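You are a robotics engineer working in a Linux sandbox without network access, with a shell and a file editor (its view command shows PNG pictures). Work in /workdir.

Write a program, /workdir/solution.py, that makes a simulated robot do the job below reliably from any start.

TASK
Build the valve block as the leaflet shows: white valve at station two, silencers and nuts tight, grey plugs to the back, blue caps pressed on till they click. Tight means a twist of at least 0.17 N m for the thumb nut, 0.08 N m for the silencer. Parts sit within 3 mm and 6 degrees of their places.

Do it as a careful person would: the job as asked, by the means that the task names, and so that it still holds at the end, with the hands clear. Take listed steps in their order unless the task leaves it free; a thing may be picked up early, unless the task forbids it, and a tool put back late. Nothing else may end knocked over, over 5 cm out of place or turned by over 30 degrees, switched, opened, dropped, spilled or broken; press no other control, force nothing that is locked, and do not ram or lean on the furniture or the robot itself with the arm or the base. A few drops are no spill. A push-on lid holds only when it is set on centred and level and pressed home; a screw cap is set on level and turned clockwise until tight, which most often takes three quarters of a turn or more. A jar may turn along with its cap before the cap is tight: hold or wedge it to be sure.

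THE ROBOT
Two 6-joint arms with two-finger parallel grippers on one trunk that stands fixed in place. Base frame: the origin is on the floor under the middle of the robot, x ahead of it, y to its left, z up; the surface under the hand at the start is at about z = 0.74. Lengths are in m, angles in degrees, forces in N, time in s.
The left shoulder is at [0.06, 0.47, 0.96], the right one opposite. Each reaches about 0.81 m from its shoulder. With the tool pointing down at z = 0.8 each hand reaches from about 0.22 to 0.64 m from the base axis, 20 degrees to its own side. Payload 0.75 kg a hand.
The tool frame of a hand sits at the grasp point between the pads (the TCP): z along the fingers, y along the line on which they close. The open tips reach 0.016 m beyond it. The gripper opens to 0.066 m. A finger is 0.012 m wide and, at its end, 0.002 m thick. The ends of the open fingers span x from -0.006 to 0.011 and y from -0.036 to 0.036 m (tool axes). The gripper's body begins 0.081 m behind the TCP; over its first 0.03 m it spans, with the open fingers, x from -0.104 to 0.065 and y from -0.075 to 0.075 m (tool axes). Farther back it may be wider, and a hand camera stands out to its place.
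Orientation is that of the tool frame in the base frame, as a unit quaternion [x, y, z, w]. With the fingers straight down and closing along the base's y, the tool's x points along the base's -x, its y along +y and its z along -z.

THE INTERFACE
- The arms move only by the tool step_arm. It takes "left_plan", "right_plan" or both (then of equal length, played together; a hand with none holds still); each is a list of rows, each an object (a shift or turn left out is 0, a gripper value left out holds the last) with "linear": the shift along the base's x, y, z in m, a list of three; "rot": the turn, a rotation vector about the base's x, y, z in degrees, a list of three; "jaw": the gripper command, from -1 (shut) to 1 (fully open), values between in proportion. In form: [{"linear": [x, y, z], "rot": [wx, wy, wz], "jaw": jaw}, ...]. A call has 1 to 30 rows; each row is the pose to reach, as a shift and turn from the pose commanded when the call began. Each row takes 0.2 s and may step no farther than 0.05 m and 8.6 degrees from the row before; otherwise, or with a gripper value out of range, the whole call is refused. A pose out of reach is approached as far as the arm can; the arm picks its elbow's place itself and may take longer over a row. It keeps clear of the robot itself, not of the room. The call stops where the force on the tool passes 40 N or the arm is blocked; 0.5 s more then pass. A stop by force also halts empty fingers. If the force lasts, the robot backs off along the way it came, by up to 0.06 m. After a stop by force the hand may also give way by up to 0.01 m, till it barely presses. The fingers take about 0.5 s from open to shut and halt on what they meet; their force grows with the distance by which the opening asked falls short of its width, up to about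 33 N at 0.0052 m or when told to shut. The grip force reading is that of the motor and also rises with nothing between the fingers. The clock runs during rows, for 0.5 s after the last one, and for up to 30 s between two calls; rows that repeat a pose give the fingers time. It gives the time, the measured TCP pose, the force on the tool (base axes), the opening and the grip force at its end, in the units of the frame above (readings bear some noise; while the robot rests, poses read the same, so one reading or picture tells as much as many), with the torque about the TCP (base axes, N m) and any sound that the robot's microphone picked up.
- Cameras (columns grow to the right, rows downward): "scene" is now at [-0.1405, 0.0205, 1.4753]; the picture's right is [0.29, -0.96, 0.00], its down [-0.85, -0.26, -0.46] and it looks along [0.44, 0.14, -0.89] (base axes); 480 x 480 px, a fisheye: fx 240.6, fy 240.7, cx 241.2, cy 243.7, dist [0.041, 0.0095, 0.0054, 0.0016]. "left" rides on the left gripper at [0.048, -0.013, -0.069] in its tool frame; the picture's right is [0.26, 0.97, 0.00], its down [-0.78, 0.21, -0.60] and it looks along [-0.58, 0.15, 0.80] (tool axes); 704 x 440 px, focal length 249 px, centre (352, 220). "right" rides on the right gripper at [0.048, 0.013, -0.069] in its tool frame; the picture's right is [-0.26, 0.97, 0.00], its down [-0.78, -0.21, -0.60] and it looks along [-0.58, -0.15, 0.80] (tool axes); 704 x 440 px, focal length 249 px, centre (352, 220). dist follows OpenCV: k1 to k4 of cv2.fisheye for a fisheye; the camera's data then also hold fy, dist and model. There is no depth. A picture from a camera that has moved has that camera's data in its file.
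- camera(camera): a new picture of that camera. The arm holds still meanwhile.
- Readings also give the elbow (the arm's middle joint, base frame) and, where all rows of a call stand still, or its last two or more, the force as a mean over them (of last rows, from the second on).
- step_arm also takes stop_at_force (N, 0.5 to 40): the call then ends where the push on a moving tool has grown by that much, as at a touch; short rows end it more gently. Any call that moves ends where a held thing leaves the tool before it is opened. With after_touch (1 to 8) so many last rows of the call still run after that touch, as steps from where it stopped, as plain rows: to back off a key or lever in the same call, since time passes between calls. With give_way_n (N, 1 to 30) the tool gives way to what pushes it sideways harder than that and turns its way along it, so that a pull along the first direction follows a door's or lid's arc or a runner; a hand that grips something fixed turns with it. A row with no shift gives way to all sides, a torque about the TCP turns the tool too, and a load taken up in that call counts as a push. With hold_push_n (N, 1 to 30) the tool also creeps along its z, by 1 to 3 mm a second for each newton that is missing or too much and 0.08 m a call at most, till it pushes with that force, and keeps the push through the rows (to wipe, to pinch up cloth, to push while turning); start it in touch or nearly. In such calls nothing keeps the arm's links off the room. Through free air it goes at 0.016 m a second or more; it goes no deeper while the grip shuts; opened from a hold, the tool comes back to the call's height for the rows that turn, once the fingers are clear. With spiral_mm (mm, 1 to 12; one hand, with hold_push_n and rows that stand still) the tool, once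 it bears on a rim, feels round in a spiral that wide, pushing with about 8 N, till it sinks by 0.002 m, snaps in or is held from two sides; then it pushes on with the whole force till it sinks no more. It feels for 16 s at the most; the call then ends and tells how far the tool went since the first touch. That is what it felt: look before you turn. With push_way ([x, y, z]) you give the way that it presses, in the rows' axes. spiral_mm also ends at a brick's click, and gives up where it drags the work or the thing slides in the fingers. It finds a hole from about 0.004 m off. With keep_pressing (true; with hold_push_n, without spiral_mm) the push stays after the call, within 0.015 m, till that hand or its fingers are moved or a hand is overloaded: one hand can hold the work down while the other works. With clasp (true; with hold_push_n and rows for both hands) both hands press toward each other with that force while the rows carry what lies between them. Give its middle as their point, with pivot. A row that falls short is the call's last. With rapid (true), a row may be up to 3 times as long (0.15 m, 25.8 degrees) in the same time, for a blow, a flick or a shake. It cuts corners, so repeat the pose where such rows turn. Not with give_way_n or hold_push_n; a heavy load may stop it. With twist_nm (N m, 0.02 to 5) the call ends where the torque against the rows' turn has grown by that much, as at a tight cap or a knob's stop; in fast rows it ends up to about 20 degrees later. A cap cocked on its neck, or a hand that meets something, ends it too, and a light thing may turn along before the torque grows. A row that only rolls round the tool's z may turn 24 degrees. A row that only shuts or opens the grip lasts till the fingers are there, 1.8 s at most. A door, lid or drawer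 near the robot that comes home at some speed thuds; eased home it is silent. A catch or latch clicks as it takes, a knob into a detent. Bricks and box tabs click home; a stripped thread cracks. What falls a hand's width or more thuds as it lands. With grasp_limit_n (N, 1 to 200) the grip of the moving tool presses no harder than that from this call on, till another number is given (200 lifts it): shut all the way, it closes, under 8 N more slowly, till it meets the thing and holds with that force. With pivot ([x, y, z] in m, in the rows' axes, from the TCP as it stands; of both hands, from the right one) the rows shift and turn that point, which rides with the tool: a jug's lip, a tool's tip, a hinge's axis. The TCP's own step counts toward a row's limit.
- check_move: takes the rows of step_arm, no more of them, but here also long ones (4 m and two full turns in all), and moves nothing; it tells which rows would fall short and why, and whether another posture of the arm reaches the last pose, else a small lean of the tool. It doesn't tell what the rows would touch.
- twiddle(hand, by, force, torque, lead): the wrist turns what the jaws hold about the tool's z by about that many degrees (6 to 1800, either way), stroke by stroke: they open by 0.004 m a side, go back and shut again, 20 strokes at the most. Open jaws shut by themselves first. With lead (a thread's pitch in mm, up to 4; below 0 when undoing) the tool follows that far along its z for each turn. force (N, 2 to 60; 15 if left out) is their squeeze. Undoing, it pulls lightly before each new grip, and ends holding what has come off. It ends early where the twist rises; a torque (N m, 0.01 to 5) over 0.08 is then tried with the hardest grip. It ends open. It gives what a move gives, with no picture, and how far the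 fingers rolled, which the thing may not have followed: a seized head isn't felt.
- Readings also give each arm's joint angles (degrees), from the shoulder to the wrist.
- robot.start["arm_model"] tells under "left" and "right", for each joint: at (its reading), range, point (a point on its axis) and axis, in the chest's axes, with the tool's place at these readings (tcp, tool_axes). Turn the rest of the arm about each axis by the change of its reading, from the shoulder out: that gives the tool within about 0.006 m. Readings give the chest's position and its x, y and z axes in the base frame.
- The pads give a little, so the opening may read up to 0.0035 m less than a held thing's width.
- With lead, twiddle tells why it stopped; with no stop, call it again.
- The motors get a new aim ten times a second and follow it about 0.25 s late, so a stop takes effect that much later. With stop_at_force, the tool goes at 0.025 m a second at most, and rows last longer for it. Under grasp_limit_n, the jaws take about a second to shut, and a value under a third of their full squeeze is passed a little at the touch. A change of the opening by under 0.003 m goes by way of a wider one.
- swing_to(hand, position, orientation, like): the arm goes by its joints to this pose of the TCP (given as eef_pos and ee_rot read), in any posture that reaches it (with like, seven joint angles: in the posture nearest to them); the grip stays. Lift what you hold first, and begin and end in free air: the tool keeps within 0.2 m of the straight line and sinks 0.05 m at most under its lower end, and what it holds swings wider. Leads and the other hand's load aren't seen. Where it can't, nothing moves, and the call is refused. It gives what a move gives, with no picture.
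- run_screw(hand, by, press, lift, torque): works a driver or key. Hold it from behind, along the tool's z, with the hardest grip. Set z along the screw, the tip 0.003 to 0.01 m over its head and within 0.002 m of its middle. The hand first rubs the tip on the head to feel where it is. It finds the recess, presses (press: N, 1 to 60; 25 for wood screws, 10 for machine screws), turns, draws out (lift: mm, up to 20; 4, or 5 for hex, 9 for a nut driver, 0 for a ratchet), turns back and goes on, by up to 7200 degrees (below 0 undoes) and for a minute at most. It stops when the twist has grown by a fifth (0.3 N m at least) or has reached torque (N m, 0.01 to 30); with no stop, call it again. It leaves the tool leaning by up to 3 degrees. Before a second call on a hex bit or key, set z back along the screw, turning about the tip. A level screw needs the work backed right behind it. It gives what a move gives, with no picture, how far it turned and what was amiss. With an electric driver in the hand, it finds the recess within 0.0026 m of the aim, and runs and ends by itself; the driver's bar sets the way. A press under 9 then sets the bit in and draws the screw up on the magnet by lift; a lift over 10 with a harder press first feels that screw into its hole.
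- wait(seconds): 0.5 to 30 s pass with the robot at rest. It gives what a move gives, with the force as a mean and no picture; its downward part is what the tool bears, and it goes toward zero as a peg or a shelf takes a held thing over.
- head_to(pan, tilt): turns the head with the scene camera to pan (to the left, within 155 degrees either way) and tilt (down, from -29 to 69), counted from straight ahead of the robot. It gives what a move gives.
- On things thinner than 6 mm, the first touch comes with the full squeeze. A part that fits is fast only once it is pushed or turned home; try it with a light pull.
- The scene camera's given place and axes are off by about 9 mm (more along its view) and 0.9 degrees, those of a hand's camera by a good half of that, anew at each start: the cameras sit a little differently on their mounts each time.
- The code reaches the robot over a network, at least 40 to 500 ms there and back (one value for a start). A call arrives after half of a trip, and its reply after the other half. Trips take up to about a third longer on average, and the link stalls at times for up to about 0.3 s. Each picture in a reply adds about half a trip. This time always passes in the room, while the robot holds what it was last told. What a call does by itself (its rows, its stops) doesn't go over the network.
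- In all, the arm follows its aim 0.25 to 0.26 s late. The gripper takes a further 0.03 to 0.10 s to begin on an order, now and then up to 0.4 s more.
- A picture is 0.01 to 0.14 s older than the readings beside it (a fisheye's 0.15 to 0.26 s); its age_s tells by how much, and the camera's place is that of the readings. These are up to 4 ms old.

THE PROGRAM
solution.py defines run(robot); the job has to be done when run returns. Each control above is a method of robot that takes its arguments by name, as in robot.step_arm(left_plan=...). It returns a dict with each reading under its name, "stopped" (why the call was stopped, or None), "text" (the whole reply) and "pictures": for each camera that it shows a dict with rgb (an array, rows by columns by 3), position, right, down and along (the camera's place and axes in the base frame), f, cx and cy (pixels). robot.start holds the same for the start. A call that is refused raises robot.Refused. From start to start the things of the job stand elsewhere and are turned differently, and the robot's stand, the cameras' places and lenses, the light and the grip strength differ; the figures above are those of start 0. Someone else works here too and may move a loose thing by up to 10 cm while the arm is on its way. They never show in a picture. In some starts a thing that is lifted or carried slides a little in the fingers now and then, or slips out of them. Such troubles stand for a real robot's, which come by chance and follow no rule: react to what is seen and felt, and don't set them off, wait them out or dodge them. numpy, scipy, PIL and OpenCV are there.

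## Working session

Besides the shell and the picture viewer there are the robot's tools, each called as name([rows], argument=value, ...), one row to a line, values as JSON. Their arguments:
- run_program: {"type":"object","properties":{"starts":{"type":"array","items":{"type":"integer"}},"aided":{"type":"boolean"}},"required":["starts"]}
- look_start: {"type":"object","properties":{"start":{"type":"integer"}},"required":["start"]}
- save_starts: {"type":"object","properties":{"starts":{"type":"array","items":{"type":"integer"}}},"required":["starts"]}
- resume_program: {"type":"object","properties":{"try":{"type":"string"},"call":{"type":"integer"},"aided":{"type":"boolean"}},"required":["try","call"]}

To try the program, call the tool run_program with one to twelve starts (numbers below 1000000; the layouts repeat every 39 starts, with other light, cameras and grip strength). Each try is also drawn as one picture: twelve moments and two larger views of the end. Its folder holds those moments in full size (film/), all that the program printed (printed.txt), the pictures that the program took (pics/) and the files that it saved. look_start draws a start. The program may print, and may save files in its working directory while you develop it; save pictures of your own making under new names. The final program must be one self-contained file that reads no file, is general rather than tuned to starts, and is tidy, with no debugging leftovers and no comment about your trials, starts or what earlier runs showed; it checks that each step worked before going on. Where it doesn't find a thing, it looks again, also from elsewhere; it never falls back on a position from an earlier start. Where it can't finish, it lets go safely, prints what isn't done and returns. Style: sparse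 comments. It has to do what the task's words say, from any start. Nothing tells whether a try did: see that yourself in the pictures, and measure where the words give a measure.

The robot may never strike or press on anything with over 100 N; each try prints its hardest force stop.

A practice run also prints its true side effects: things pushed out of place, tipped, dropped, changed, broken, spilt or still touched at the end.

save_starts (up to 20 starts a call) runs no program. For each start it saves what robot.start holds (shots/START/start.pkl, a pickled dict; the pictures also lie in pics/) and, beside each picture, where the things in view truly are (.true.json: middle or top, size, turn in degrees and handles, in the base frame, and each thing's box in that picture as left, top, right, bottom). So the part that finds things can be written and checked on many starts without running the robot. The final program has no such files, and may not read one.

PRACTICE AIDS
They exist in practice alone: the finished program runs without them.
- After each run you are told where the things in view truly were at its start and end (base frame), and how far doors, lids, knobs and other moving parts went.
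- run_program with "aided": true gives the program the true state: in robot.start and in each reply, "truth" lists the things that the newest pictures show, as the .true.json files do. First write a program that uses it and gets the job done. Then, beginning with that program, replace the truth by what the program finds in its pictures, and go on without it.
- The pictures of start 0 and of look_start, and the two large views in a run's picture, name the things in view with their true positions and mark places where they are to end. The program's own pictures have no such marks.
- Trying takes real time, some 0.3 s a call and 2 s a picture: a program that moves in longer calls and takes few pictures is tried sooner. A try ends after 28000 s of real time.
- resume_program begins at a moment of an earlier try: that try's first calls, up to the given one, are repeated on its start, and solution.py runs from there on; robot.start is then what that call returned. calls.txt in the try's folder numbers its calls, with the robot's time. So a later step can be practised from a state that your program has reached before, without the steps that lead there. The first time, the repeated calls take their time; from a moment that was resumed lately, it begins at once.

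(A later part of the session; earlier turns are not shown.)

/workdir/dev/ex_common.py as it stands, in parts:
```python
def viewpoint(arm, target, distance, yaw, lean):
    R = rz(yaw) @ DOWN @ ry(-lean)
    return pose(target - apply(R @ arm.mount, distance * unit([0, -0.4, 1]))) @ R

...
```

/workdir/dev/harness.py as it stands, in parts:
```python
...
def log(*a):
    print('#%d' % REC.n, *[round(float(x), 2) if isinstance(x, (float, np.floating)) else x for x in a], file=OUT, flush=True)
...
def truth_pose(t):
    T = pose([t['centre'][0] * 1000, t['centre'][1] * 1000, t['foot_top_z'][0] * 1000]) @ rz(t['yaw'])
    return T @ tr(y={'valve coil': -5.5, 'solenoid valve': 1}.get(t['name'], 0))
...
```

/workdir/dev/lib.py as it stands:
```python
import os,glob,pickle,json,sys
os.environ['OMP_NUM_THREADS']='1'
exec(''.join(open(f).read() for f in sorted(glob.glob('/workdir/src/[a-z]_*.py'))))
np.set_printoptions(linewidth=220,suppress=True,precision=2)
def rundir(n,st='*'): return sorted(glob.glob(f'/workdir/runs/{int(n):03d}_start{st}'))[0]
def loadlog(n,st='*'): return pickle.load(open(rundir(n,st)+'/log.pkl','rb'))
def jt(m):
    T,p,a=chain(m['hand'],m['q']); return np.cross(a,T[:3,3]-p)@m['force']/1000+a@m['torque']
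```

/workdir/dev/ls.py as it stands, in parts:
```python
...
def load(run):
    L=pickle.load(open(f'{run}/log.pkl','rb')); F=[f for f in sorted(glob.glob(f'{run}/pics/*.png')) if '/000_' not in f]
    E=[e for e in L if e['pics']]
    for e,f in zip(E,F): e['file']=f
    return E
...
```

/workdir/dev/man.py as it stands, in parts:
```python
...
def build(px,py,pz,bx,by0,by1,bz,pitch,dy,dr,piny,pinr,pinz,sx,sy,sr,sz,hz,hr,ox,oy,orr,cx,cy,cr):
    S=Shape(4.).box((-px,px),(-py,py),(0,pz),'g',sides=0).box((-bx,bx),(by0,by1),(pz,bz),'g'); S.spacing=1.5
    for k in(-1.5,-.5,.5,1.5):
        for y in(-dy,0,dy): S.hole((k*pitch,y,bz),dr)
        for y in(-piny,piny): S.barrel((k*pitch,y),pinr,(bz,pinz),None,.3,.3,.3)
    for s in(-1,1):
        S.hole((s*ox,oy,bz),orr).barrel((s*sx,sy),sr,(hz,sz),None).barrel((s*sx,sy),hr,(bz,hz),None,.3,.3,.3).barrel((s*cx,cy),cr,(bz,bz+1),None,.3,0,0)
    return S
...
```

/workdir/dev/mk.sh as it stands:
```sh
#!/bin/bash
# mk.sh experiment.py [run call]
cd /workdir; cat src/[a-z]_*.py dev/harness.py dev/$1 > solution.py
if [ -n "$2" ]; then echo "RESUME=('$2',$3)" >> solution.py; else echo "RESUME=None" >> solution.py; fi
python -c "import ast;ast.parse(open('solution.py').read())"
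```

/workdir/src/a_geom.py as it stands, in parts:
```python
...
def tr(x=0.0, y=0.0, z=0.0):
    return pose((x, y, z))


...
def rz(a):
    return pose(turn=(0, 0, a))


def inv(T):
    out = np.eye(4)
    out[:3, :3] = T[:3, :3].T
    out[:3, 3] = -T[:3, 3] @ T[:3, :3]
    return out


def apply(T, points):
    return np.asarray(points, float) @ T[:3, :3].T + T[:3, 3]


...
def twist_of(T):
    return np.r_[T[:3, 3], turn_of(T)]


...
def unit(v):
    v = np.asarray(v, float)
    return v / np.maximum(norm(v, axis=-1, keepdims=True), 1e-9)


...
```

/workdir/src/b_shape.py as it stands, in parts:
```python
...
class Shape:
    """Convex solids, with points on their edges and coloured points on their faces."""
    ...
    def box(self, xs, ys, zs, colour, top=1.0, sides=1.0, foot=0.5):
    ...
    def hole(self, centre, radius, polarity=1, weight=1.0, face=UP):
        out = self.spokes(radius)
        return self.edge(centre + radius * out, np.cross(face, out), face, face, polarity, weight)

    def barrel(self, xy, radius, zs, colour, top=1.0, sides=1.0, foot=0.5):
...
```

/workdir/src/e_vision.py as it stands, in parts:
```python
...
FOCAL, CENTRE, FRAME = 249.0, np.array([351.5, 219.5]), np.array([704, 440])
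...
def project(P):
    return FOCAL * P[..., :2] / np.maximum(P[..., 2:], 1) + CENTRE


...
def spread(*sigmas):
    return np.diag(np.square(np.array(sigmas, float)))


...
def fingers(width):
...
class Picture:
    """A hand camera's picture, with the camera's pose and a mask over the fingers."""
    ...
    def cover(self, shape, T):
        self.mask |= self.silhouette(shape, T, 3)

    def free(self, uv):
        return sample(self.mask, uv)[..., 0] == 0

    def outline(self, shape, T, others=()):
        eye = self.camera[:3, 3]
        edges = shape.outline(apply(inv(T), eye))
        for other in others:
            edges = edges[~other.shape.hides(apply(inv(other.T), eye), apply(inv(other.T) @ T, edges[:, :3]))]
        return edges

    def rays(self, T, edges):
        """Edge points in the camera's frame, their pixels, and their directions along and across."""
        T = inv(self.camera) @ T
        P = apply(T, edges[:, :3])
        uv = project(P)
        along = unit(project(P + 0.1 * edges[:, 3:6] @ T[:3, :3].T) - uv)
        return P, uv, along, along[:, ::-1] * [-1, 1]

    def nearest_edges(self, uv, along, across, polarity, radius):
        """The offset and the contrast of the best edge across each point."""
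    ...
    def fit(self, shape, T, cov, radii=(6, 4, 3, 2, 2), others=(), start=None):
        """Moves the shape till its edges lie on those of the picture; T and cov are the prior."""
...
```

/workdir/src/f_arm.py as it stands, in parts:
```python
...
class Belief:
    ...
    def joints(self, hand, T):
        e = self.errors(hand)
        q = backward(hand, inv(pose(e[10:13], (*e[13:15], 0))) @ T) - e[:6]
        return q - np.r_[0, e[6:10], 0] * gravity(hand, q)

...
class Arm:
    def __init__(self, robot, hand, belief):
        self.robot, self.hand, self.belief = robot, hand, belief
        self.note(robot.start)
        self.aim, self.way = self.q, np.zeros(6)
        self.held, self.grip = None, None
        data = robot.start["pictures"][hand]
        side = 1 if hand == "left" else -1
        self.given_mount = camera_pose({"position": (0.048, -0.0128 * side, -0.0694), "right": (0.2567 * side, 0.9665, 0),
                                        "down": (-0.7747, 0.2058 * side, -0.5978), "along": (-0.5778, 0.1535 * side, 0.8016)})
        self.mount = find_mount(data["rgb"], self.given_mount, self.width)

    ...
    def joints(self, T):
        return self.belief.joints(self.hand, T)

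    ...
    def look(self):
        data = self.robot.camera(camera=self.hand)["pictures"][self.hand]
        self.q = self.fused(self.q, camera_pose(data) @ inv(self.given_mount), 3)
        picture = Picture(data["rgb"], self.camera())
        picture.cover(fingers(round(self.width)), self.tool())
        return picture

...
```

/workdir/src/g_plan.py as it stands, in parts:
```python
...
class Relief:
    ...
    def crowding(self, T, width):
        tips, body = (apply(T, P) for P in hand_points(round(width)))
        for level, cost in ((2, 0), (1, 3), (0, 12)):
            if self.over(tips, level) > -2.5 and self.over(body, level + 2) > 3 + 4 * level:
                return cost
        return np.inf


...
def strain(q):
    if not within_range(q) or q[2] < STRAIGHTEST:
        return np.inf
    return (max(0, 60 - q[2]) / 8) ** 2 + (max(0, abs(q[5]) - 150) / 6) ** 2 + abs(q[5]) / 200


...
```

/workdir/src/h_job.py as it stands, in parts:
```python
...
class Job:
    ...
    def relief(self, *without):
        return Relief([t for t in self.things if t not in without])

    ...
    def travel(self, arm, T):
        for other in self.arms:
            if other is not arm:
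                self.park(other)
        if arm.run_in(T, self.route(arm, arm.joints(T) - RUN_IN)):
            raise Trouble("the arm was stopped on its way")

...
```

View /tmp/a.png

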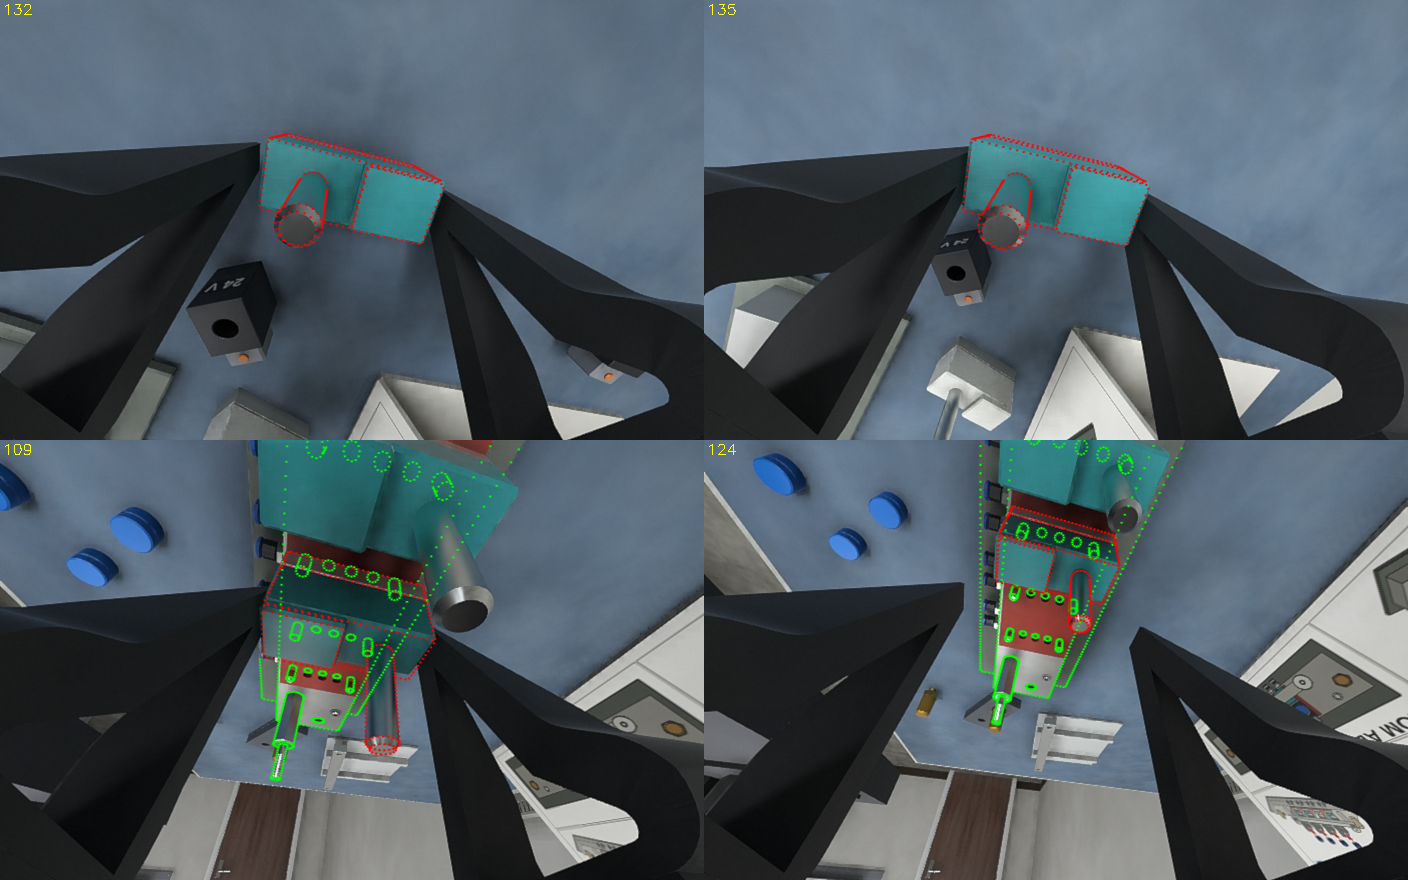

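```bash
cd /workdir/dev && cat parts0.py | head -60; cat > zoom.py <<'EOF'
from lib import *
# zoom.py name count runs...
exec(open('/workdir/dev/harness.py').read().split('def truth_pose')[1].split('NAMES')[0].join(['def truth_pose','']))
def picfiles(r):
    d=rundir(*r); P={p['n']:p for p in loadlog(*r)['pics']}
    files=sorted([f for f in glob.glob(d+'/pics/*t.png') if '/000_' not in f],key=lambda f:int(f.split('/')[-1].split('_')[0]))
    return [(P[n],f) for n,f in zip(sorted(P)[::-1],files[::-1])][::-1]
if __name__=='__main__':
    out=[]
    for r in sys.argv[3:]:
        for p,f in picfiles(r.split(':')):
            for t in p['truth']:
                if t['name']==sys.argv[1]:
                    c=np.array(t['centre'])*1000; P=apply(inv(p['camera']),c); uv=project(P); eye=unit(apply(inv(truth_pose(t)),p['camera'][:3,3])-[0,0,20])
                    if 40<uv[0]<660 and 30<uv[1]<170: out.append((P[2]*(0.3+eye[2]),f,uv,P[2],max(t['size'])*1000,tuple((eye*2).round())))
    out.sort(key=lambda o:o[0]); ims=[]; seen=set()
    for _,f,uv,z,s,k in out:
        if k in seen: continue
        seen.add(k); h=int(249*s/z*.8); ims.append(cv2.resize(cv2.getRectSubPix(cv2.imread(f),(2*h,2*h),tuple(uv)),(300,300),interpolation=cv2.INTER_CUBIC))
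    ims=ims[:int(sys.argv[2])]; ims+=[ims[0]*0]*(-len(ims)%4)
    cv2.imwrite('/tmp/a.png',np.vstack([np.hstack(ims[i:i+4]) for i in range(0,len(ims),4)]))
EOF
python zoom.py "solenoid valve" 8 22 14 11 10; python -c "
import json;print([t for t in json.load(open('/workdir/shots/0/pics/000_left.true.json')) if 'solenoid' in str(t)][:1])"
```

```text
from reach import *
import sys
D=pickle.load(open('cal1.pkl','rb'))
def cal(st,h):
    E=[d for d in D if d['st']==st and d['h']==h and d['q']>.66]; E=[(d,backward(h,d['read'])) for d in E]; E=[e for e in E if e[1][2]>25]
    m=lambda q,x:pose(x[6:9],[*x[9:11],0])@forward(h,q+x[:6])
    r=least_squares(lambda x:np.r_[np.concatenate([twist_of(inv(d['M'])@m(q,x)@d['mt']@d['T'])*[1,1,1,2,3,4] for d,q in E]),x*.05],np.zeros(11),loss='soft_l1',max_nfev=15)
    return r.x,E[0][0]['mt']
if not os.path.exists('cals.pkl'): pickle.dump({(st,h):cal(st,h) for st in(5,10,28) for h in HANDS},open('cals.pkl','wb'))
C=pickle.load(open('cals.pkl','rb'))
def views():
    for run,st in(('005_start5',5),('006_start5',5),('006_start10',10),('006_start28',28)):
        for f in sorted(glob.glob(f'../runs/{run}/pics/*t.png')):
            h=f.split('_')[-1][:-4]; x,mt=C[st,h]; q=backward(h,campose(f)@inv(MOUNT[h]))
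            yield st,f,pose(x[6:9],[*x[9:11],0])@forward(h,q+x[:6])@mt,mt
def valve(w,y0,y1,zb,z1,pw,py0,py1,z2,sy,sr,sz,tr_,tz):
    S=Shape(2.).box((-w,w),(y0,y1),(0,zb),'m').box((-w,w),(y0,y1),(zb,z1),'t',foot=0).box((-pw,pw),(py0,py1),(z1,z2),'t',sides=0,foot=.3)
    S.spacing=1.2; S.barrel((0,sy),sr,(z1,sz),'m',foot=.2,sides=.5); return S.hole((0,sy,tz),tr_,0)
def coil(w,y0,y1,z,hy,hr,pw,py,pz0,pz1,dy,dr,dz):
    S=Shape(2.).box((-w,w),(y0,y1),(0,z),'k').box((-pw,pw),(y1,py),(pz0,pz1),'g'); S.spacing=1.2
    return S.hole((0,hy,z),hr).hole((0,dy,dz),dr,0)
def cap(r,z,tr_,zc):
    return Shape(1.5).barrel((0,0),r,(0,zc),'b').hole((0,0,z),tr_,0)
def nut(r,z,tr_,hr,z0,z1):
    return Shape(1.5).barrel((0,0),r,(z0,z1),'b').hole((0,0,z),tr_,0).hole((0,0,z),hr)
def seal(a,b,z,r0,r1,py):
    S=Shape(3.).box((-a,a),(-b,b),(0,z),'r',sides=0); S.spacing=1.5
    for x in(-60,-20,20,60):
        for y in(-py,-10,0,10,py): S.hole((x,y,z),r1 if abs(y)>15 else r0,0)
    return S
def bar(a,b,z,r,hx):
    S=Shape(3.).box((-a,a),(-b,b),(0,z),'r'); S.spacing=1.
    return S.hole((hx,0,z),r).hole((-hx,0,z),r)
K={'valve':('solenoid valve',valve,dict(w=11.01,y0=-26.1,y1=28.01,zb=8.1,z1=32.1,pw=10.6,py0=-25.6,py1=-1,z2=35.2,sy=14,sr=4.5,sz=64,tr_=3.5,tz=65),('w',),.0),
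 'coil':('valve coil',coil,dict(w=11.01,y0=-18.5,y1=7.4,z=28,hy=-5.5,hr=5,pw=7.6,py=18.5,pz0=6,pz1=22,dy=13,dr=2,dz=23),('w','y0'),0),
 'cap':('coil cap',cap,dict(r=9,z=12,tr_=8.3,zc=11.3),('z',),0),'nut':('thumb nut',nut,dict(r=11.8,z=14,tr_=10.5,hr=3.2,z0=2,z1=13),('z',),0),
 'seal':('seal plate',seal,dict(a=76,b=28,z=4,r0=2.8,r1=3,py=20),(),0),'bar':('clamp bar',bar,dict(a=108,b=8,z=10,r=3.6,hx=98),('hx',),0)}
V=list(views())
for k in sys.argv[1:]:
    name,build,P0,fixed,_=K[k]; S=build(**P0); L=[]
    for st,f,cam,mt in V:
        for t in things(st):
            if t['name']==name:
                T=inv(cam)@pose([t['centre'][0]*1000,t['centre'][1]*1000,t['foot_top_z'][0]*1000])@rz(t['yaw']); P=apply(T,S.edges[::5,:3])
                if P[:,2].min()<30: continue
                u=proj(P); mask=fmask(mt,66); vis=((u>4).all(1)&(u<[700,436]).all(1)&(sample(mask,u[None])[0,:,0]==0)).mean()
                if vis>(.7 if k in('seal','bar') else .95): L.append(dict(f=f,T=T,T0=T,mask=mask,z=P[:,2].mean()))
    L=sorted(L,key=lambda d:d['z'])[:16]; sig=(3,3,.7,.25,.25,2)
    for d in L: d['img']=feat(cv2.imread(d['f'])[:,:,::-1]); d['T'],d['q']=fit(d['img'],S,d['T'],sig,(8,6,4,3,2),d['mask'])
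    print(k,[(int(d['z']),round(float(d['q']),2)) for d in L])
    P=fitdims(build,P0,L,(5,4,3,3,2,2),fixed,sig); S=build(**P); print(np.median([twist_of(inv(d['T0'])@d['T']) for d in L],0)); ims=[]
    for d in L[:8]:
        u=proj(apply(d['T'],S.edges[:,:3])); c=(u.max(0)+u.min(0))/2; sc=max(1,int(370/(u.max(0)-u.min(0)).max())); im=big(d['f'],sc); draw(im,S,d['T'],sc,(0,0,255)); ims.append(cv2.getRectSubPix(im,(390,390),tuple(c*sc)))
    ims+=[ims[0]*0]*8
    cv2.imwrite(f'/tmp/{k}.png',np.vstack([np.hstack(ims[:4]),np.hstack(ims[4:8])]))
[]Traceback (most recent call last):
  File "/workdir/dev/zoom.py", line 11, in <module>
    for p,f in picfiles(r.split(':')):
               ~~~~~~~~^^^^^^^^^^^^^^
  File "/workdir/dev/zoom.py", line 5, in picfiles
    d=rundir(*r); P={p['n']:p for p in loadlog(*r)['pics']}
                                       ~~~~~~~~~~~^^^^^^^^
TypeError: list indices must be integers or slices, not str
```

View /tmp/a.png

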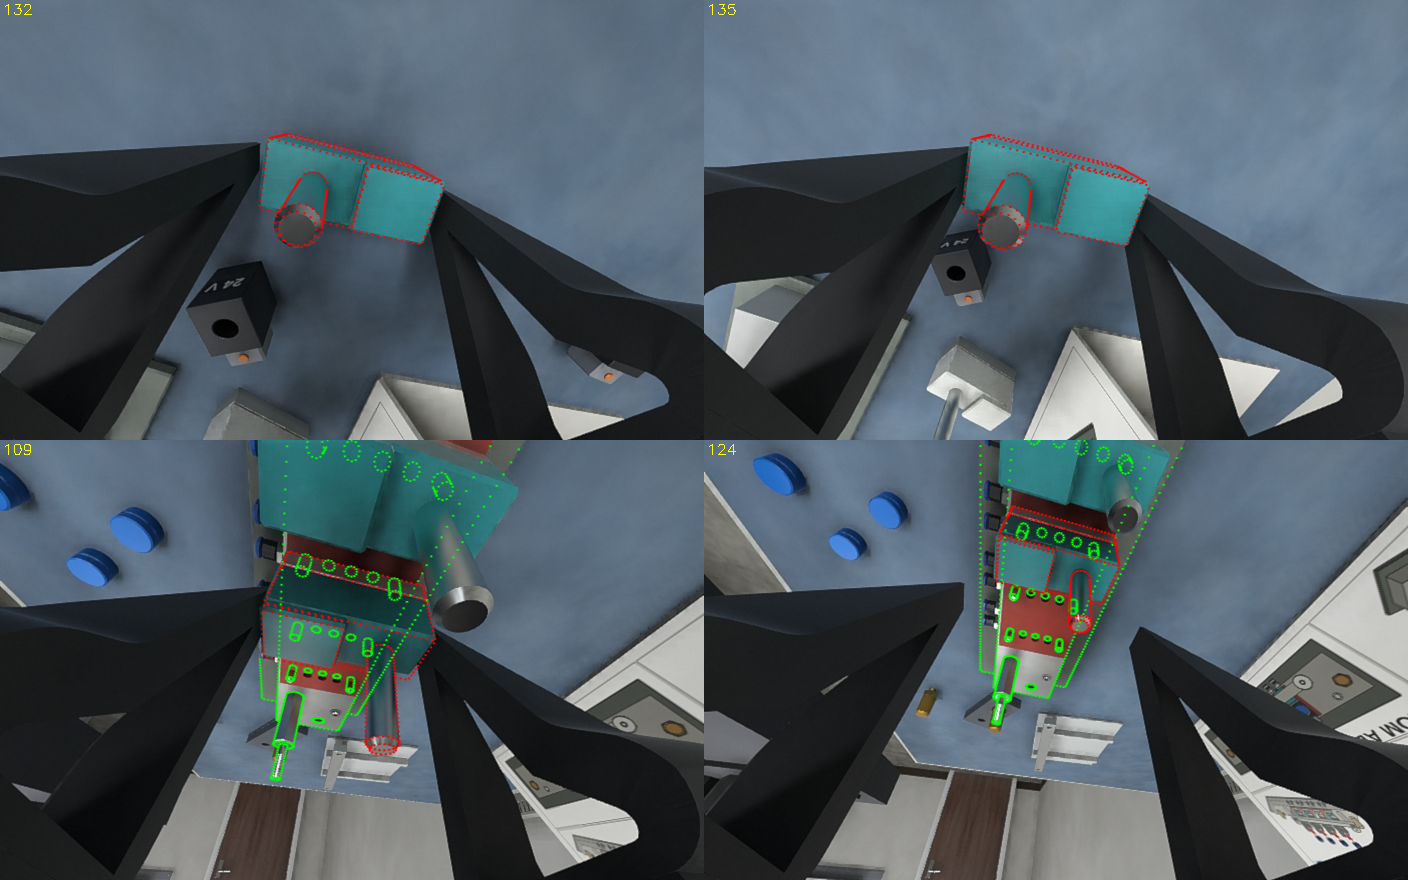

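```bash
cd /workdir/dev && rm /tmp/a.png; python zoom.py "solenoid valve" 8 22 14 11; python -c "
from lib import *
print([t for p in loadlog(22)['pics'] for t in p['truth'] if 'solenoid' in t['name']][:1])
print({t['name']:t['size'] for p in loadlog(14)['pics'] for t in p['truth']})"; sed -n '/def fitdims/,/return/p' fit0.py
```

```text
[{'name': 'solenoid valve', 'centre': [0.498, 0.251, 0.772], 'size': [0.022, 0.056, 0.065], 'yaw': 105.0, 'tilt': 0, 'foot_top_z': [0.74, 0.805]}]
{'valve manifold': [0.316, 0.1, 0.091], 'seal plate': [0.152, 0.056, 0.004], 'clamp bar': [0.216, 0.016, 0.01], 'solenoid valve': [0.022, 0.056, 0.065], 'valve coil': [0.022, 0.037, 0.028], 'coil cap': [0.018, 0.018, 0.012], 'thumb nut': [0.024, 0.024, 0.014], 'silencer': [0.02, 0.017, 0.038], 'silencer holder': [0.09, 0.04, 0.014], 'ribbed rest': [0.19, 0.124, 0.015]}
def fitdims(build,P0,D,its=(5,4,3,2,2),fixed=(),sig=(30,30,30,10,10,10)):
    names=[k for k in P0 if k not in fixed]; P=dict(P0)
    for R in its:
        H=np.eye(len(names))*.3; g=np.zeros(len(names)); S=build(**P); SS=[build(**{**P,k:P[k]+1e-5}) for k in names]
        for d in D:
            eye=inv(d['T'])[:3,3]; E=S.outline(eye); EE=[s.outline(eye) for s in SS]; d['s']=None
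            if any(len(e)!=len(E) for e in EE): print('skip'); continue
            Pc,uv,n,r,ww,ok=match(d['img'],d['T'],E,R,d['mask'])
            gg=(np.c_[n*F,-((uv-CXY)*n).sum(1)]/Pc[:,2:])@d['T'][:3,:3]
            A=np.c_[gg,np.radians(np.cross(E[:,:3],gg))]; B=np.array([((e[:,:3]-E[:,:3])*gg).sum(1)/1e-5 for e in EE]).T
            W=ww/(1+(r/(R*.5))**2)**2; L=np.diag(1/np.array(sig,float)**2)
            Ai=np.linalg.inv(A.T*W@A+L); ga=A.T@(W*r)-L@twist_of(inv(d.get('T0',d['T']))@d['T']); C=A.T*W@B
            H+=B.T*W@B-C.T@Ai@C; g+=B.T@(W*r)-C.T@Ai@ga; d['s']=(Ai,ga,C); d['rms']=np.sqrt((W*r*r).sum()/W.sum())
        dp=np.linalg.solve(H,g)
        for k,v in zip(names,dp): P[k]+=v
        for d in D:
            if d['s']: Ai,ga,C=d['s']; x=Ai@(ga-C@dp); d['T']=d['T']@pose(x[:3],x[3:])
    print({k:round(float(v),2) for k,v in P.items()},np.round([d.get('rms',9) for d in D],2))
    return P
```

View /tmp/a.png

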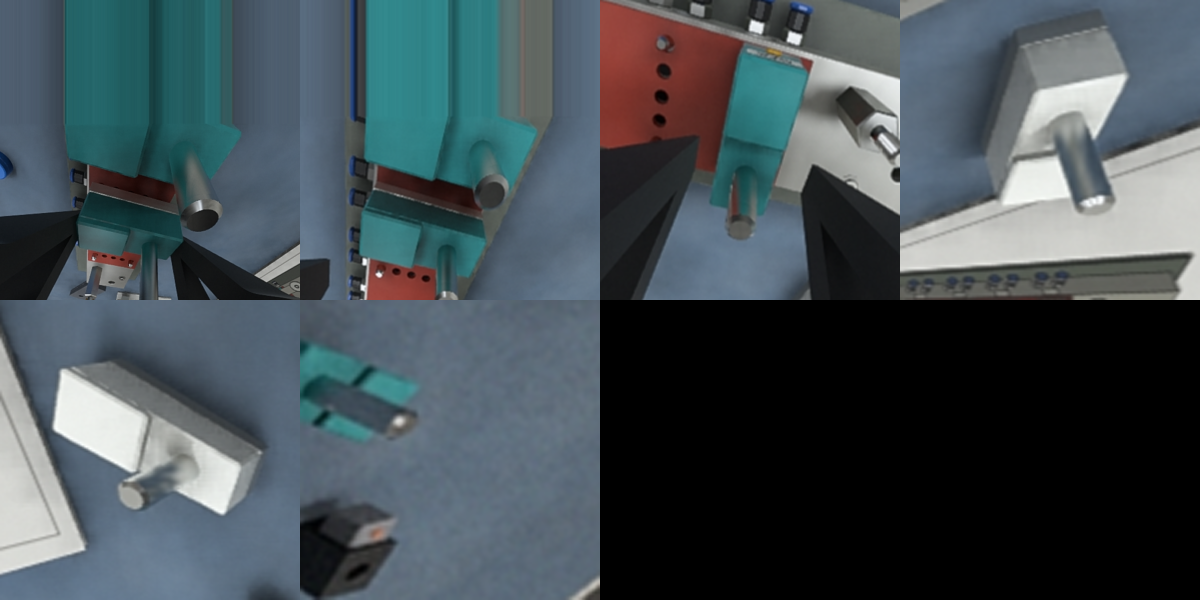

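```bash
cd /workdir/dev && rm /tmp/a.png; python - <<'EOF'
from lib import *
out=[]
for f in glob.glob('../shots/*/pics/000_*t.true.json'):
    J=json.load(open(f)); cam=json.load(open(f.replace('.true','')))
    for t in (J['things'] if isinstance(J,dict) else J):
        if t['name']=='solenoid valve':
            b=[v for k,v in t.items() if 'box' in k or 'pixel' in k][0]; e=unit(rz(-t['yaw'])[:3,:3]@(np.array(cam['position'])-t['centre']))
            if e[1]<-.45 and b[3]<200 and b[1]>3: out.append((-(b[2]-b[0])*(b[3]-b[1]),f,b))
out.sort(); ims=[]
for _,f,b in out[:4]:
    ims.append(cv2.resize(cv2.getRectSubPix(cv2.imread(f.replace('.true.json','.png')),(90,90),((b[0]+b[2])/2,(b[1]+b[3])/2)),(330,330),interpolation=cv2.INTER_CUBIC))
cv2.imwrite('/tmp/a.png',np.hstack(ims))
EOF
```

```text
Traceback (most recent call last):
  File "<stdin>", line 7, in <module>
IndexError: list index out of range
```

View /tmp/a.png

```text
The path /tmp/a.png does not exist. Please provide a valid path.
```

```bash
cd /workdir/dev && head -c 400 ../shots/0/pics/000_left.true.json; python - <<'EOF'
from lib import *
out=[]
for f in glob.glob('../shots/*/pics/000_*t.true.json'):
    J=json.load(open(f)); cam=json.load(open(f.replace('.true','')))
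    for t in (J['things'] if isinstance(J,dict) else J):
        if t['name']=='solenoid valve':
            b=[v for k,v in t.items() if isinstance(v,list) and len(v)==4][0]; e=unit(rz(-t['yaw'])[:3,:3]@(np.array(cam['position'])-t['centre']))
            if e[1]<-.3 and b[3]<220 and b[1]>3: out.append((-(b[2]-b[0])*(b[3]-b[1])*-e[1],f,b))
out.sort(); ims=[]
for _,f,b in out[:4]:
    ims.append(cv2.resize(cv2.getRectSubPix(cv2.imread(f.replace('.true.json','.png')),(90,90),((b[0]+b[2])/2,(b[1]+b[3])/2)),(330,330),interpolation=cv2.INTER_CUBIC))
cv2.imwrite('/tmp/a.png',np.hstack(ims))
EOF
```

```text
{"time_s": 0.0, "things": [{"name": "valve manifold", "centre": [0.514, 0.014, 0.785], "size": [0.316, 0.1, 0.091], "yaw": -101.0, "tilt": 0, "foot_top_z": [0.74, 0.831], "box": [0, 50, 230, 153]}, {"name": "seal plate", "centre": [0.583, -0.327, 0.757], "size": [0.152, 0.056, 0.004], "yaw": -113.0, "tilt": 0, "foot_top_z": [0.755, 0.759]}, {"name": "clamp bar", "centre": [0.519, -0.3, 0.76], "sizTraceback (most recent call last):
  File "<stdin>", line 7, in <module>
IndexError: list index out of range
```

View /tmp/a.png

```text
The path /tmp/a.png does not exist. Please provide a valid path.
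```

```bash
cd /workdir && cat > dev/ex2.py <<'EOF'
exec(open('/workdir/dev/ex_common.py').read())
def main(job):
    for a, xy, yaws in ((0, (351, 255), range(0, 360, 60)), (0, (277, 354), range(0, 360, 90)), (1, (292, -267), range(0, 360, 120)), (1, (299, -130), range(0, 360, 120)), (1, (306, -41), (0, 120))):
        arm = job.arms[a]
        for yaw in yaws:
            for lean in (25, 15, 0):
                T = viewpoint(arm, np.r_[xy, 765], 125, yaw, lean)
                if strain(arm.joints(T)) < 99 and job.relief().crowding(T, 3) < 1: job.travel(arm, T); arm.look(); log(xy, yaw, lean); break
EOF
dev/mk.sh ex2.py 014_start8 26
```

```text
(no output)
```

resume_program(try="014_start8", call=26, aided=true)

```text
start 8: the program ran to its end; ended at 190 s after 39 calls; force stops 0; side effects: none; picture: runs/023_start8/film.png
truly, at the start (base frame, m): valve manifold middle [0.412, -0.042, 0.785], turned -92.0 degrees; seal plate middle [0.53, -0.37, 0.757], turned -86.0 degrees; clamp bar middle [0.46, -0.375, 0.76], turned -86.0 degrees; solenoid valve middle [0.498, 0.251, 0.772], turned 105.0 degrees; valve coil middle [0.485, 0.175, 0.754], turned -140.0 degrees; solenoid valve middle [0.526, 0.091, 0.772], turned 73.0 degrees; valve coil middle [0.414, 0.352, 0.754], turned 113.0 degrees; solenoid valve middle [0.351, 0.255, 0.772], turned 174.0 degrees; valve coil middle [0.277, 0.354, 0.754], turned 50.0 degrees; solenoid valve middle [0.594, 0.364, 0.772], turned 6.0 degrees; valve coil middle [0.662, 0.242, 0.754], turned -177.0 degrees; coil cap middle [0.293, 0.127, 0.746], turned -172.0 degrees; coil cap middle [0.247, -0.035, 0.746], turned 103.0 degrees; coil cap middle [0.27, -0.072, 0.746], turned 100.0 degrees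; coil cap middle [0.306, -0.041, 0.746], turned 92.0 degrees; thumb nut middle [0.299, -0.13, 0.747], turned -33.0 degrees
truly, at the end (base frame, m): valve manifold middle [0.412, -0.042, 0.785], turned -92.0 degrees; seal plate middle [0.53, -0.37, 0.757], turned -86.0 degrees; clamp bar middle [0.46, -0.375, 0.76], turned -86.0 degrees; solenoid valve middle [0.498, 0.251, 0.772], turned 105.0 degrees; valve coil middle [0.485, 0.175, 0.754], turned -140.0 degrees; solenoid valve middle [0.526, 0.091, 0.772], turned 73.0 degrees; valve coil middle [0.414, 0.352, 0.754], turned 113.0 degrees; solenoid valve middle [0.35, 0.256, 0.772], turned 174.0 degrees; valve coil middle [0.277, 0.354, 0.754], turned 50.0 degrees; solenoid valve middle [0.594, 0.364, 0.772], turned 6.0 degrees; valve coil middle [0.662, 0.242, 0.754], turned -177.0 degrees; coil cap middle [0.293, 0.127, 0.746], turned -172.0 degrees; coil cap middle [0.247, -0.035, 0.746], turned 103.0 degrees; coil cap middle [0.27, -0.072, 0.746], turned 100.0 degrees; coil cap middle [0.306, -0.041, 0.746], turned 92.0 degrees; silencer middle [0.382, -0.266, 0.766], turned 60.0 degrees
```

```bash
cd /workdir/dev && python - <<'EOF'
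from zoom import *
ims=[cv2.resize(cv2.imread(f)[20:220,252:452],(300,300),interpolation=cv2.INTER_CUBIC) for p,f in picfiles([23])]
ims+=[ims[0]*0]*(-len(ims)%5)
cv2.imwrite('/tmp/a.png',np.vstack([np.hstack(ims[i:i+5]) for i in range(0,len(ims),5)]))
EOF
```

```text
(no output)
```

View /tmp/a.png

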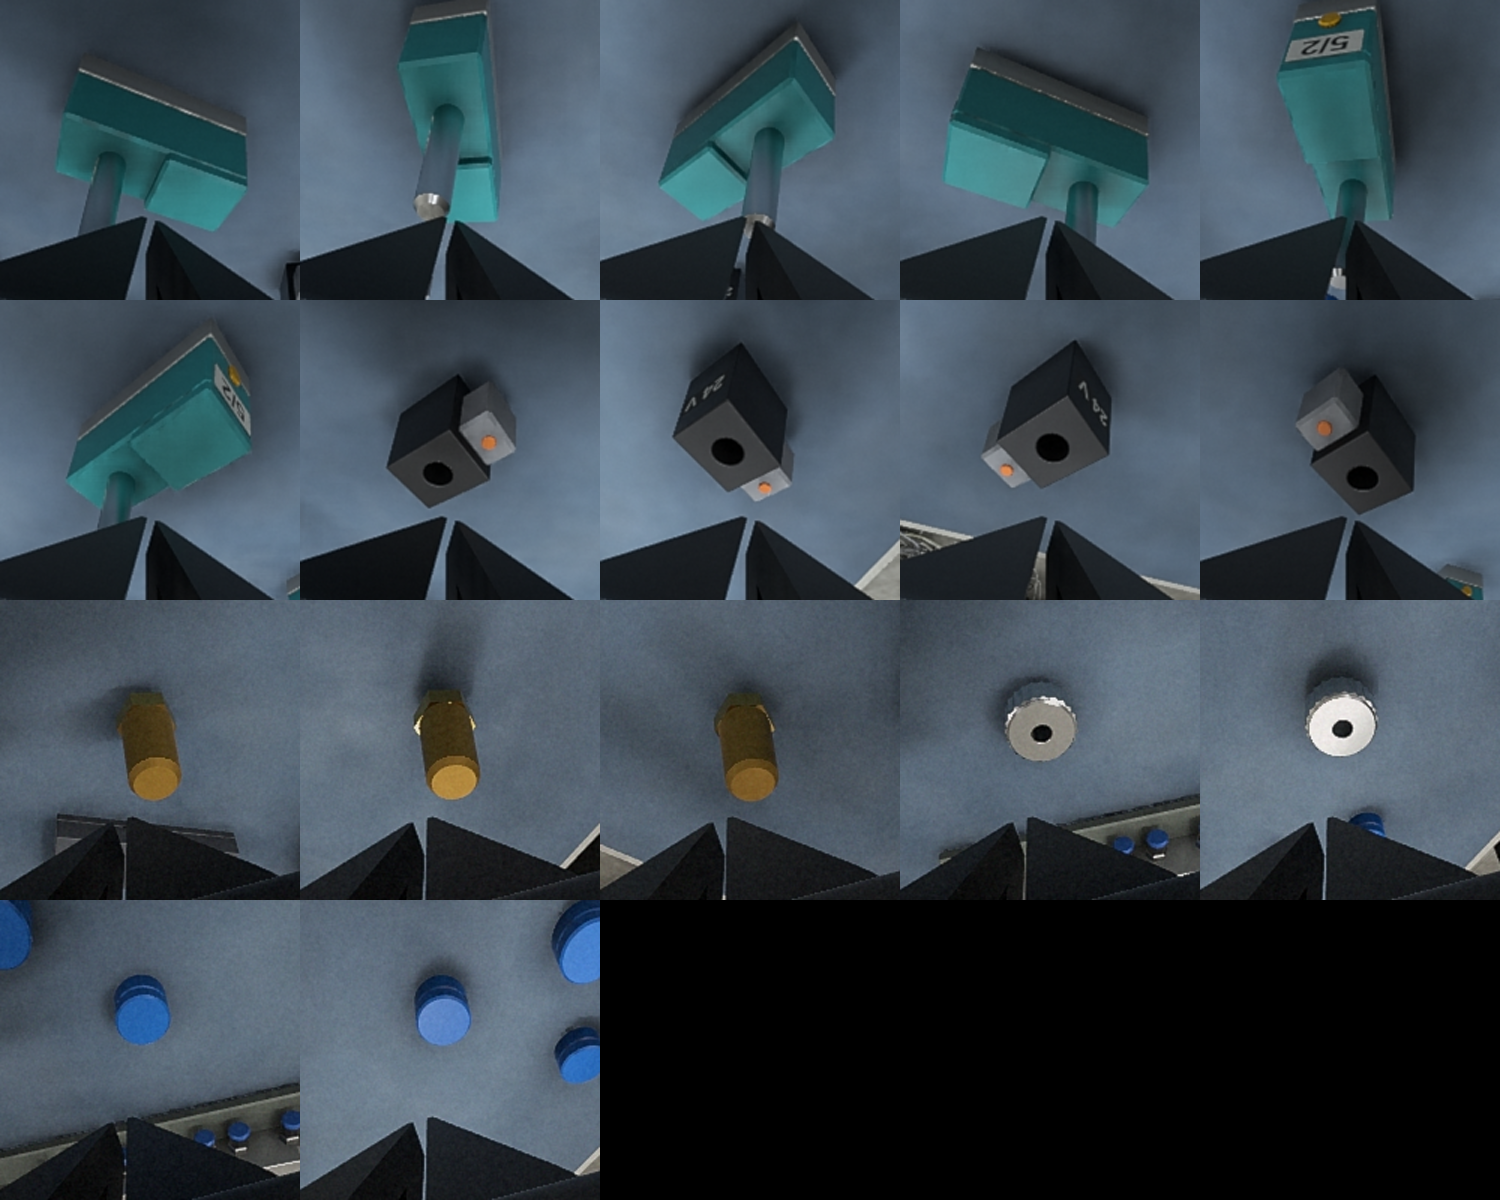

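```bash
cd /workdir/dev && cat > dims.py <<'EOF'
from zoom import *
def picture(p,f):
    pic=Picture(cv2.imread(f)[:,:,::-1].copy(),p['camera']); pic.cover(fingers(round(p['width'])),p['tool']); return pic
def fitdims(build,P,D,fixed=(),its=(4,3,3,2,2,2)):
    names=[k for k in P if k not in fixed]; P=dict(P)
    for R in its:
        H=np.eye(len(names))*.5; g=np.zeros(len(names)); S=build(**P); SS=[build(**{**P,k:P[k]+1e-5}) for k in names]
        for d in D:
            pic=d['pic']; f=pic.fit(S,d['T0'],d['cov'],(R,R),start=d['T']); d['T']=T=f.T; d['q']=f.quality
            E=pic.outline(S,T); EE=[pic.outline(s,T) for s in SS]
            if any(len(e)!=len(E) for e in EE): continue
            Pc,uv,al,n=pic.rays(T,E); r,c=pic.nearest_edges(uv,al,n,E[:,12],R); W=np.clip((c-1.5)/5,0,1)*E[:,13]*pic.free(uv)/(1+(r/(R*.5))**2)**2
            gg=(np.c_[n*FOCAL,-((uv-CENTRE)*n).sum(1)]/Pc[:,2:])@(inv(pic.camera)@T)[:3,:3]
            A=np.c_[gg,np.radians(np.cross(E[:,:3],gg))]; B=np.array([((e[:,:3]-E[:,:3])*gg).sum(1)/1e-5 for e in EE]).T; L=np.linalg.inv(d['cov'])*3.2
            Ai=np.linalg.inv(A.T*W@A+L); ga=A.T@(W*r)-L@twist_of(inv(d['T0'])@T); C=A.T*W@B
            H+=B.T*W@B-C.T@Ai@C; g+=B.T@(W*r)-C.T@Ai@ga
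        for k,v in zip(names,np.linalg.solve(H,g)): P[k]+=v
    print({k:round(float(v),2) for k,v in P.items()},np.round([d['q'] for d in D],2)); print(np.array([twist_of(inv(d['T0'])@d['T']) for d in D])[:,:3].T)
    return P
def valve(wb,lb,zb,w,l,z1,pw,py0,py1,z2,sy,sr,sz,tr_,tz):
    S=Shape().box((-wb,wb),(-lb,lb),(0,zb),None,top=.6).box((-w,w),(-l,l),(zb,z1),None,foot=0).box((-pw,pw),(py0,py1),(z1,z2),None,sides=0,foot=.2)
    S.spacing=1.3; S.barrel((0,sy),sr,(z1,sz),None,foot=.2,sides=.5); return S.hole((0,sy,tz),tr_,0,.5)
def coil(w,l,z,hr,pw,py,pz0,pz1,dy,dr,dz):
    S=Shape().box((-w,w),(-l,l),(0,z),None).box((-pw,pw),(l,py),(pz0,pz1),None); S.spacing=1.2
    return S.hole((0,0,z),hr).hole((0,dy,dz),dr,0)
def cap(r,z,tr_,zc,z0): return Shape(1.5).barrel((0,0),r,(z0,zc),None,top=.5).hole((0,0,z),tr_,0)
def nut(r,z,tr_,hr,z0,z1):
    S=Shape(1.5).barrel((0,0),r,(z0,z1),None,.3,.6,.3).hole((0,0,z),tr_,0); S.spacing=.7; return S.hole((0,0,z),hr)
def sil(hr,h0,h1,r,z1,tr_,z):
    return Shape(1.5).barrel((0,0),4.7,(0,h0),None,top=0).barrel((0,0),hr,(h0,h1),None,.1,.1,.1).barrel((0,0),r,(h1,z1),None).hole((0,0,z),tr_,0)
if __name__=='__main__':
  V=picfiles([23]); ims=[]
  for idx,T,b,P,fx in ((range(6),tr(351,255,740)@rz(174)@tr(y=.8),valve,dict(wb=11.01,lb=27.01,zb=9.6,w=10.9,l=26.9,z1=31.7,pw=10.4,py0=-26.7,py1=-2.7,z2=34.7,sy=12,sr=4.4,sz=63.5,tr_=3.4,tz=65),('tz',)),
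    (range(6,10),tr(277,354,740)@rz(50)@tr(y=-5.5),coil,dict(w=11.01,l=13.01,z=27.8,hr=4.8,pw=7.51,py=24,pz0=8.5,pz1=23.7,dy=18.5,dr=2,dz=24.3),('z',)),
    (range(10,13),tr(292,-267,740),sil,dict(hr=9.1,h0=7,h1=13,r=8,z1=36,tr_=6,z=38),('z',)),
    (range(13,15),tr(299,-130,740),nut,dict(r=11.6,z=14,tr_=10.7,hr=3.05,z0=0,z1=13),('z',)),
    (range(15,17),tr(306,-41,740),cap,dict(r=8.9,z=12,tr_=8.2,zc=11.2,z0=0),('z',))):
    D=[dict(pic=picture(*V[i]),T=T,T0=T,cov=spread(2,2,.3,.2,.2,2 if b in(valve,coil) else .01)) for i in idx]
    for d in D: d['T']=d['pic'].fit(b(**P),T,d['cov'],(8,6,4,3)).T
    S=b(**fitdims(b,P,D,fx))
    for d in D[:3 if b is valve else 1]+D[-1:]*(b is sil):
        im=cv2.resize(d['pic'].rgb[:,:,::-1],None,fx=3,fy=3,interpolation=cv2.INTER_CUBIC); u=d['pic'].rays(d['T'],d['pic'].outline(S,d['T']))[1]
        for p in u: cv2.circle(im,tuple(np.round((p*3+1)*16).astype(int)),8,(0,0,255),-1,cv2.LINE_AA,4)
        ims.append(cv2.getRectSubPix(im,(380,380),tuple(1.5*(u.max(0)+u.min(0)))))
  cv2.imwrite('/tmp/a.png',np.vstack([np.hstack(ims[i:i+4]) for i in range(0,len(ims),4)]))
EOF
python dims.py
```

```text
{'wb': 10.86, 'lb': 27.76, 'zb': 9.74, 'w': 10.75, 'l': 27.51, 'z1': 30.94, 'pw': 10.48, 'py0': -27.61, 'py1': -3.02, 'z2': 34.4, 'sy': 11.86, 'sr': 4.39, 'sz': 63.41, 'tr_': 3.92, 'tz': 65.0} [0.65 0.6  0.71 0.63 0.55 0.54]
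[[ 0.01 -0.66  0.1   1.05  0.56  0.27]
 [-2.42 -3.47 -3.26 -2.23 -1.23 -3.15]
 [ 0.09  0.02 -0.   -0.04  0.02 -0.04]]
{'w': 11.04, 'l': 13.01, 'z': 27.8, 'hr': 4.86, 'pw': 8.0, 'py': 24.21, 'pz0': 9.22, 'pz1': 23.8, 'dy': 19.12, 'dr': 2.2, 'dz': 25.59} [0.84 0.86 0.92 0.82]
[[ 3.55  3.84  0.83  0.43]
 [-1.13  0.85  0.77 -1.64]
 [ 0.04  0.04  0.04  0.05]]
{'hr': 8.89, 'h0': 6.58, 'h1': 11.91, 'r': 8.13, 'z1': 36.09, 'tr_': 6.56, 'z': 38.0} [0.86 0.87 0.86]
[[ 0.55 -0.8  -0.25]
 [-1.25  0.77 -1.45]
 [-0.    0.04  0.02]]
{'r': 11.64, 'z': 14.0, 'tr_': 10.69, 'hr': 3.19, 'z0': 1.0, 'z1': 12.54} [0.78 0.84]
[[-0.14 -0.17]
 [-1.55 -0.8 ]
 [-0.01  0.01]]
{'r': 8.88, 'z': 12.0, 'tr_': 8.39, 'zc': 11.2, 'z0': 0.51} [0.77 0.89]
[[-0.53 -0.24]
 [-1.07 -0.9 ]
 [-0.01 -0.01]]
```

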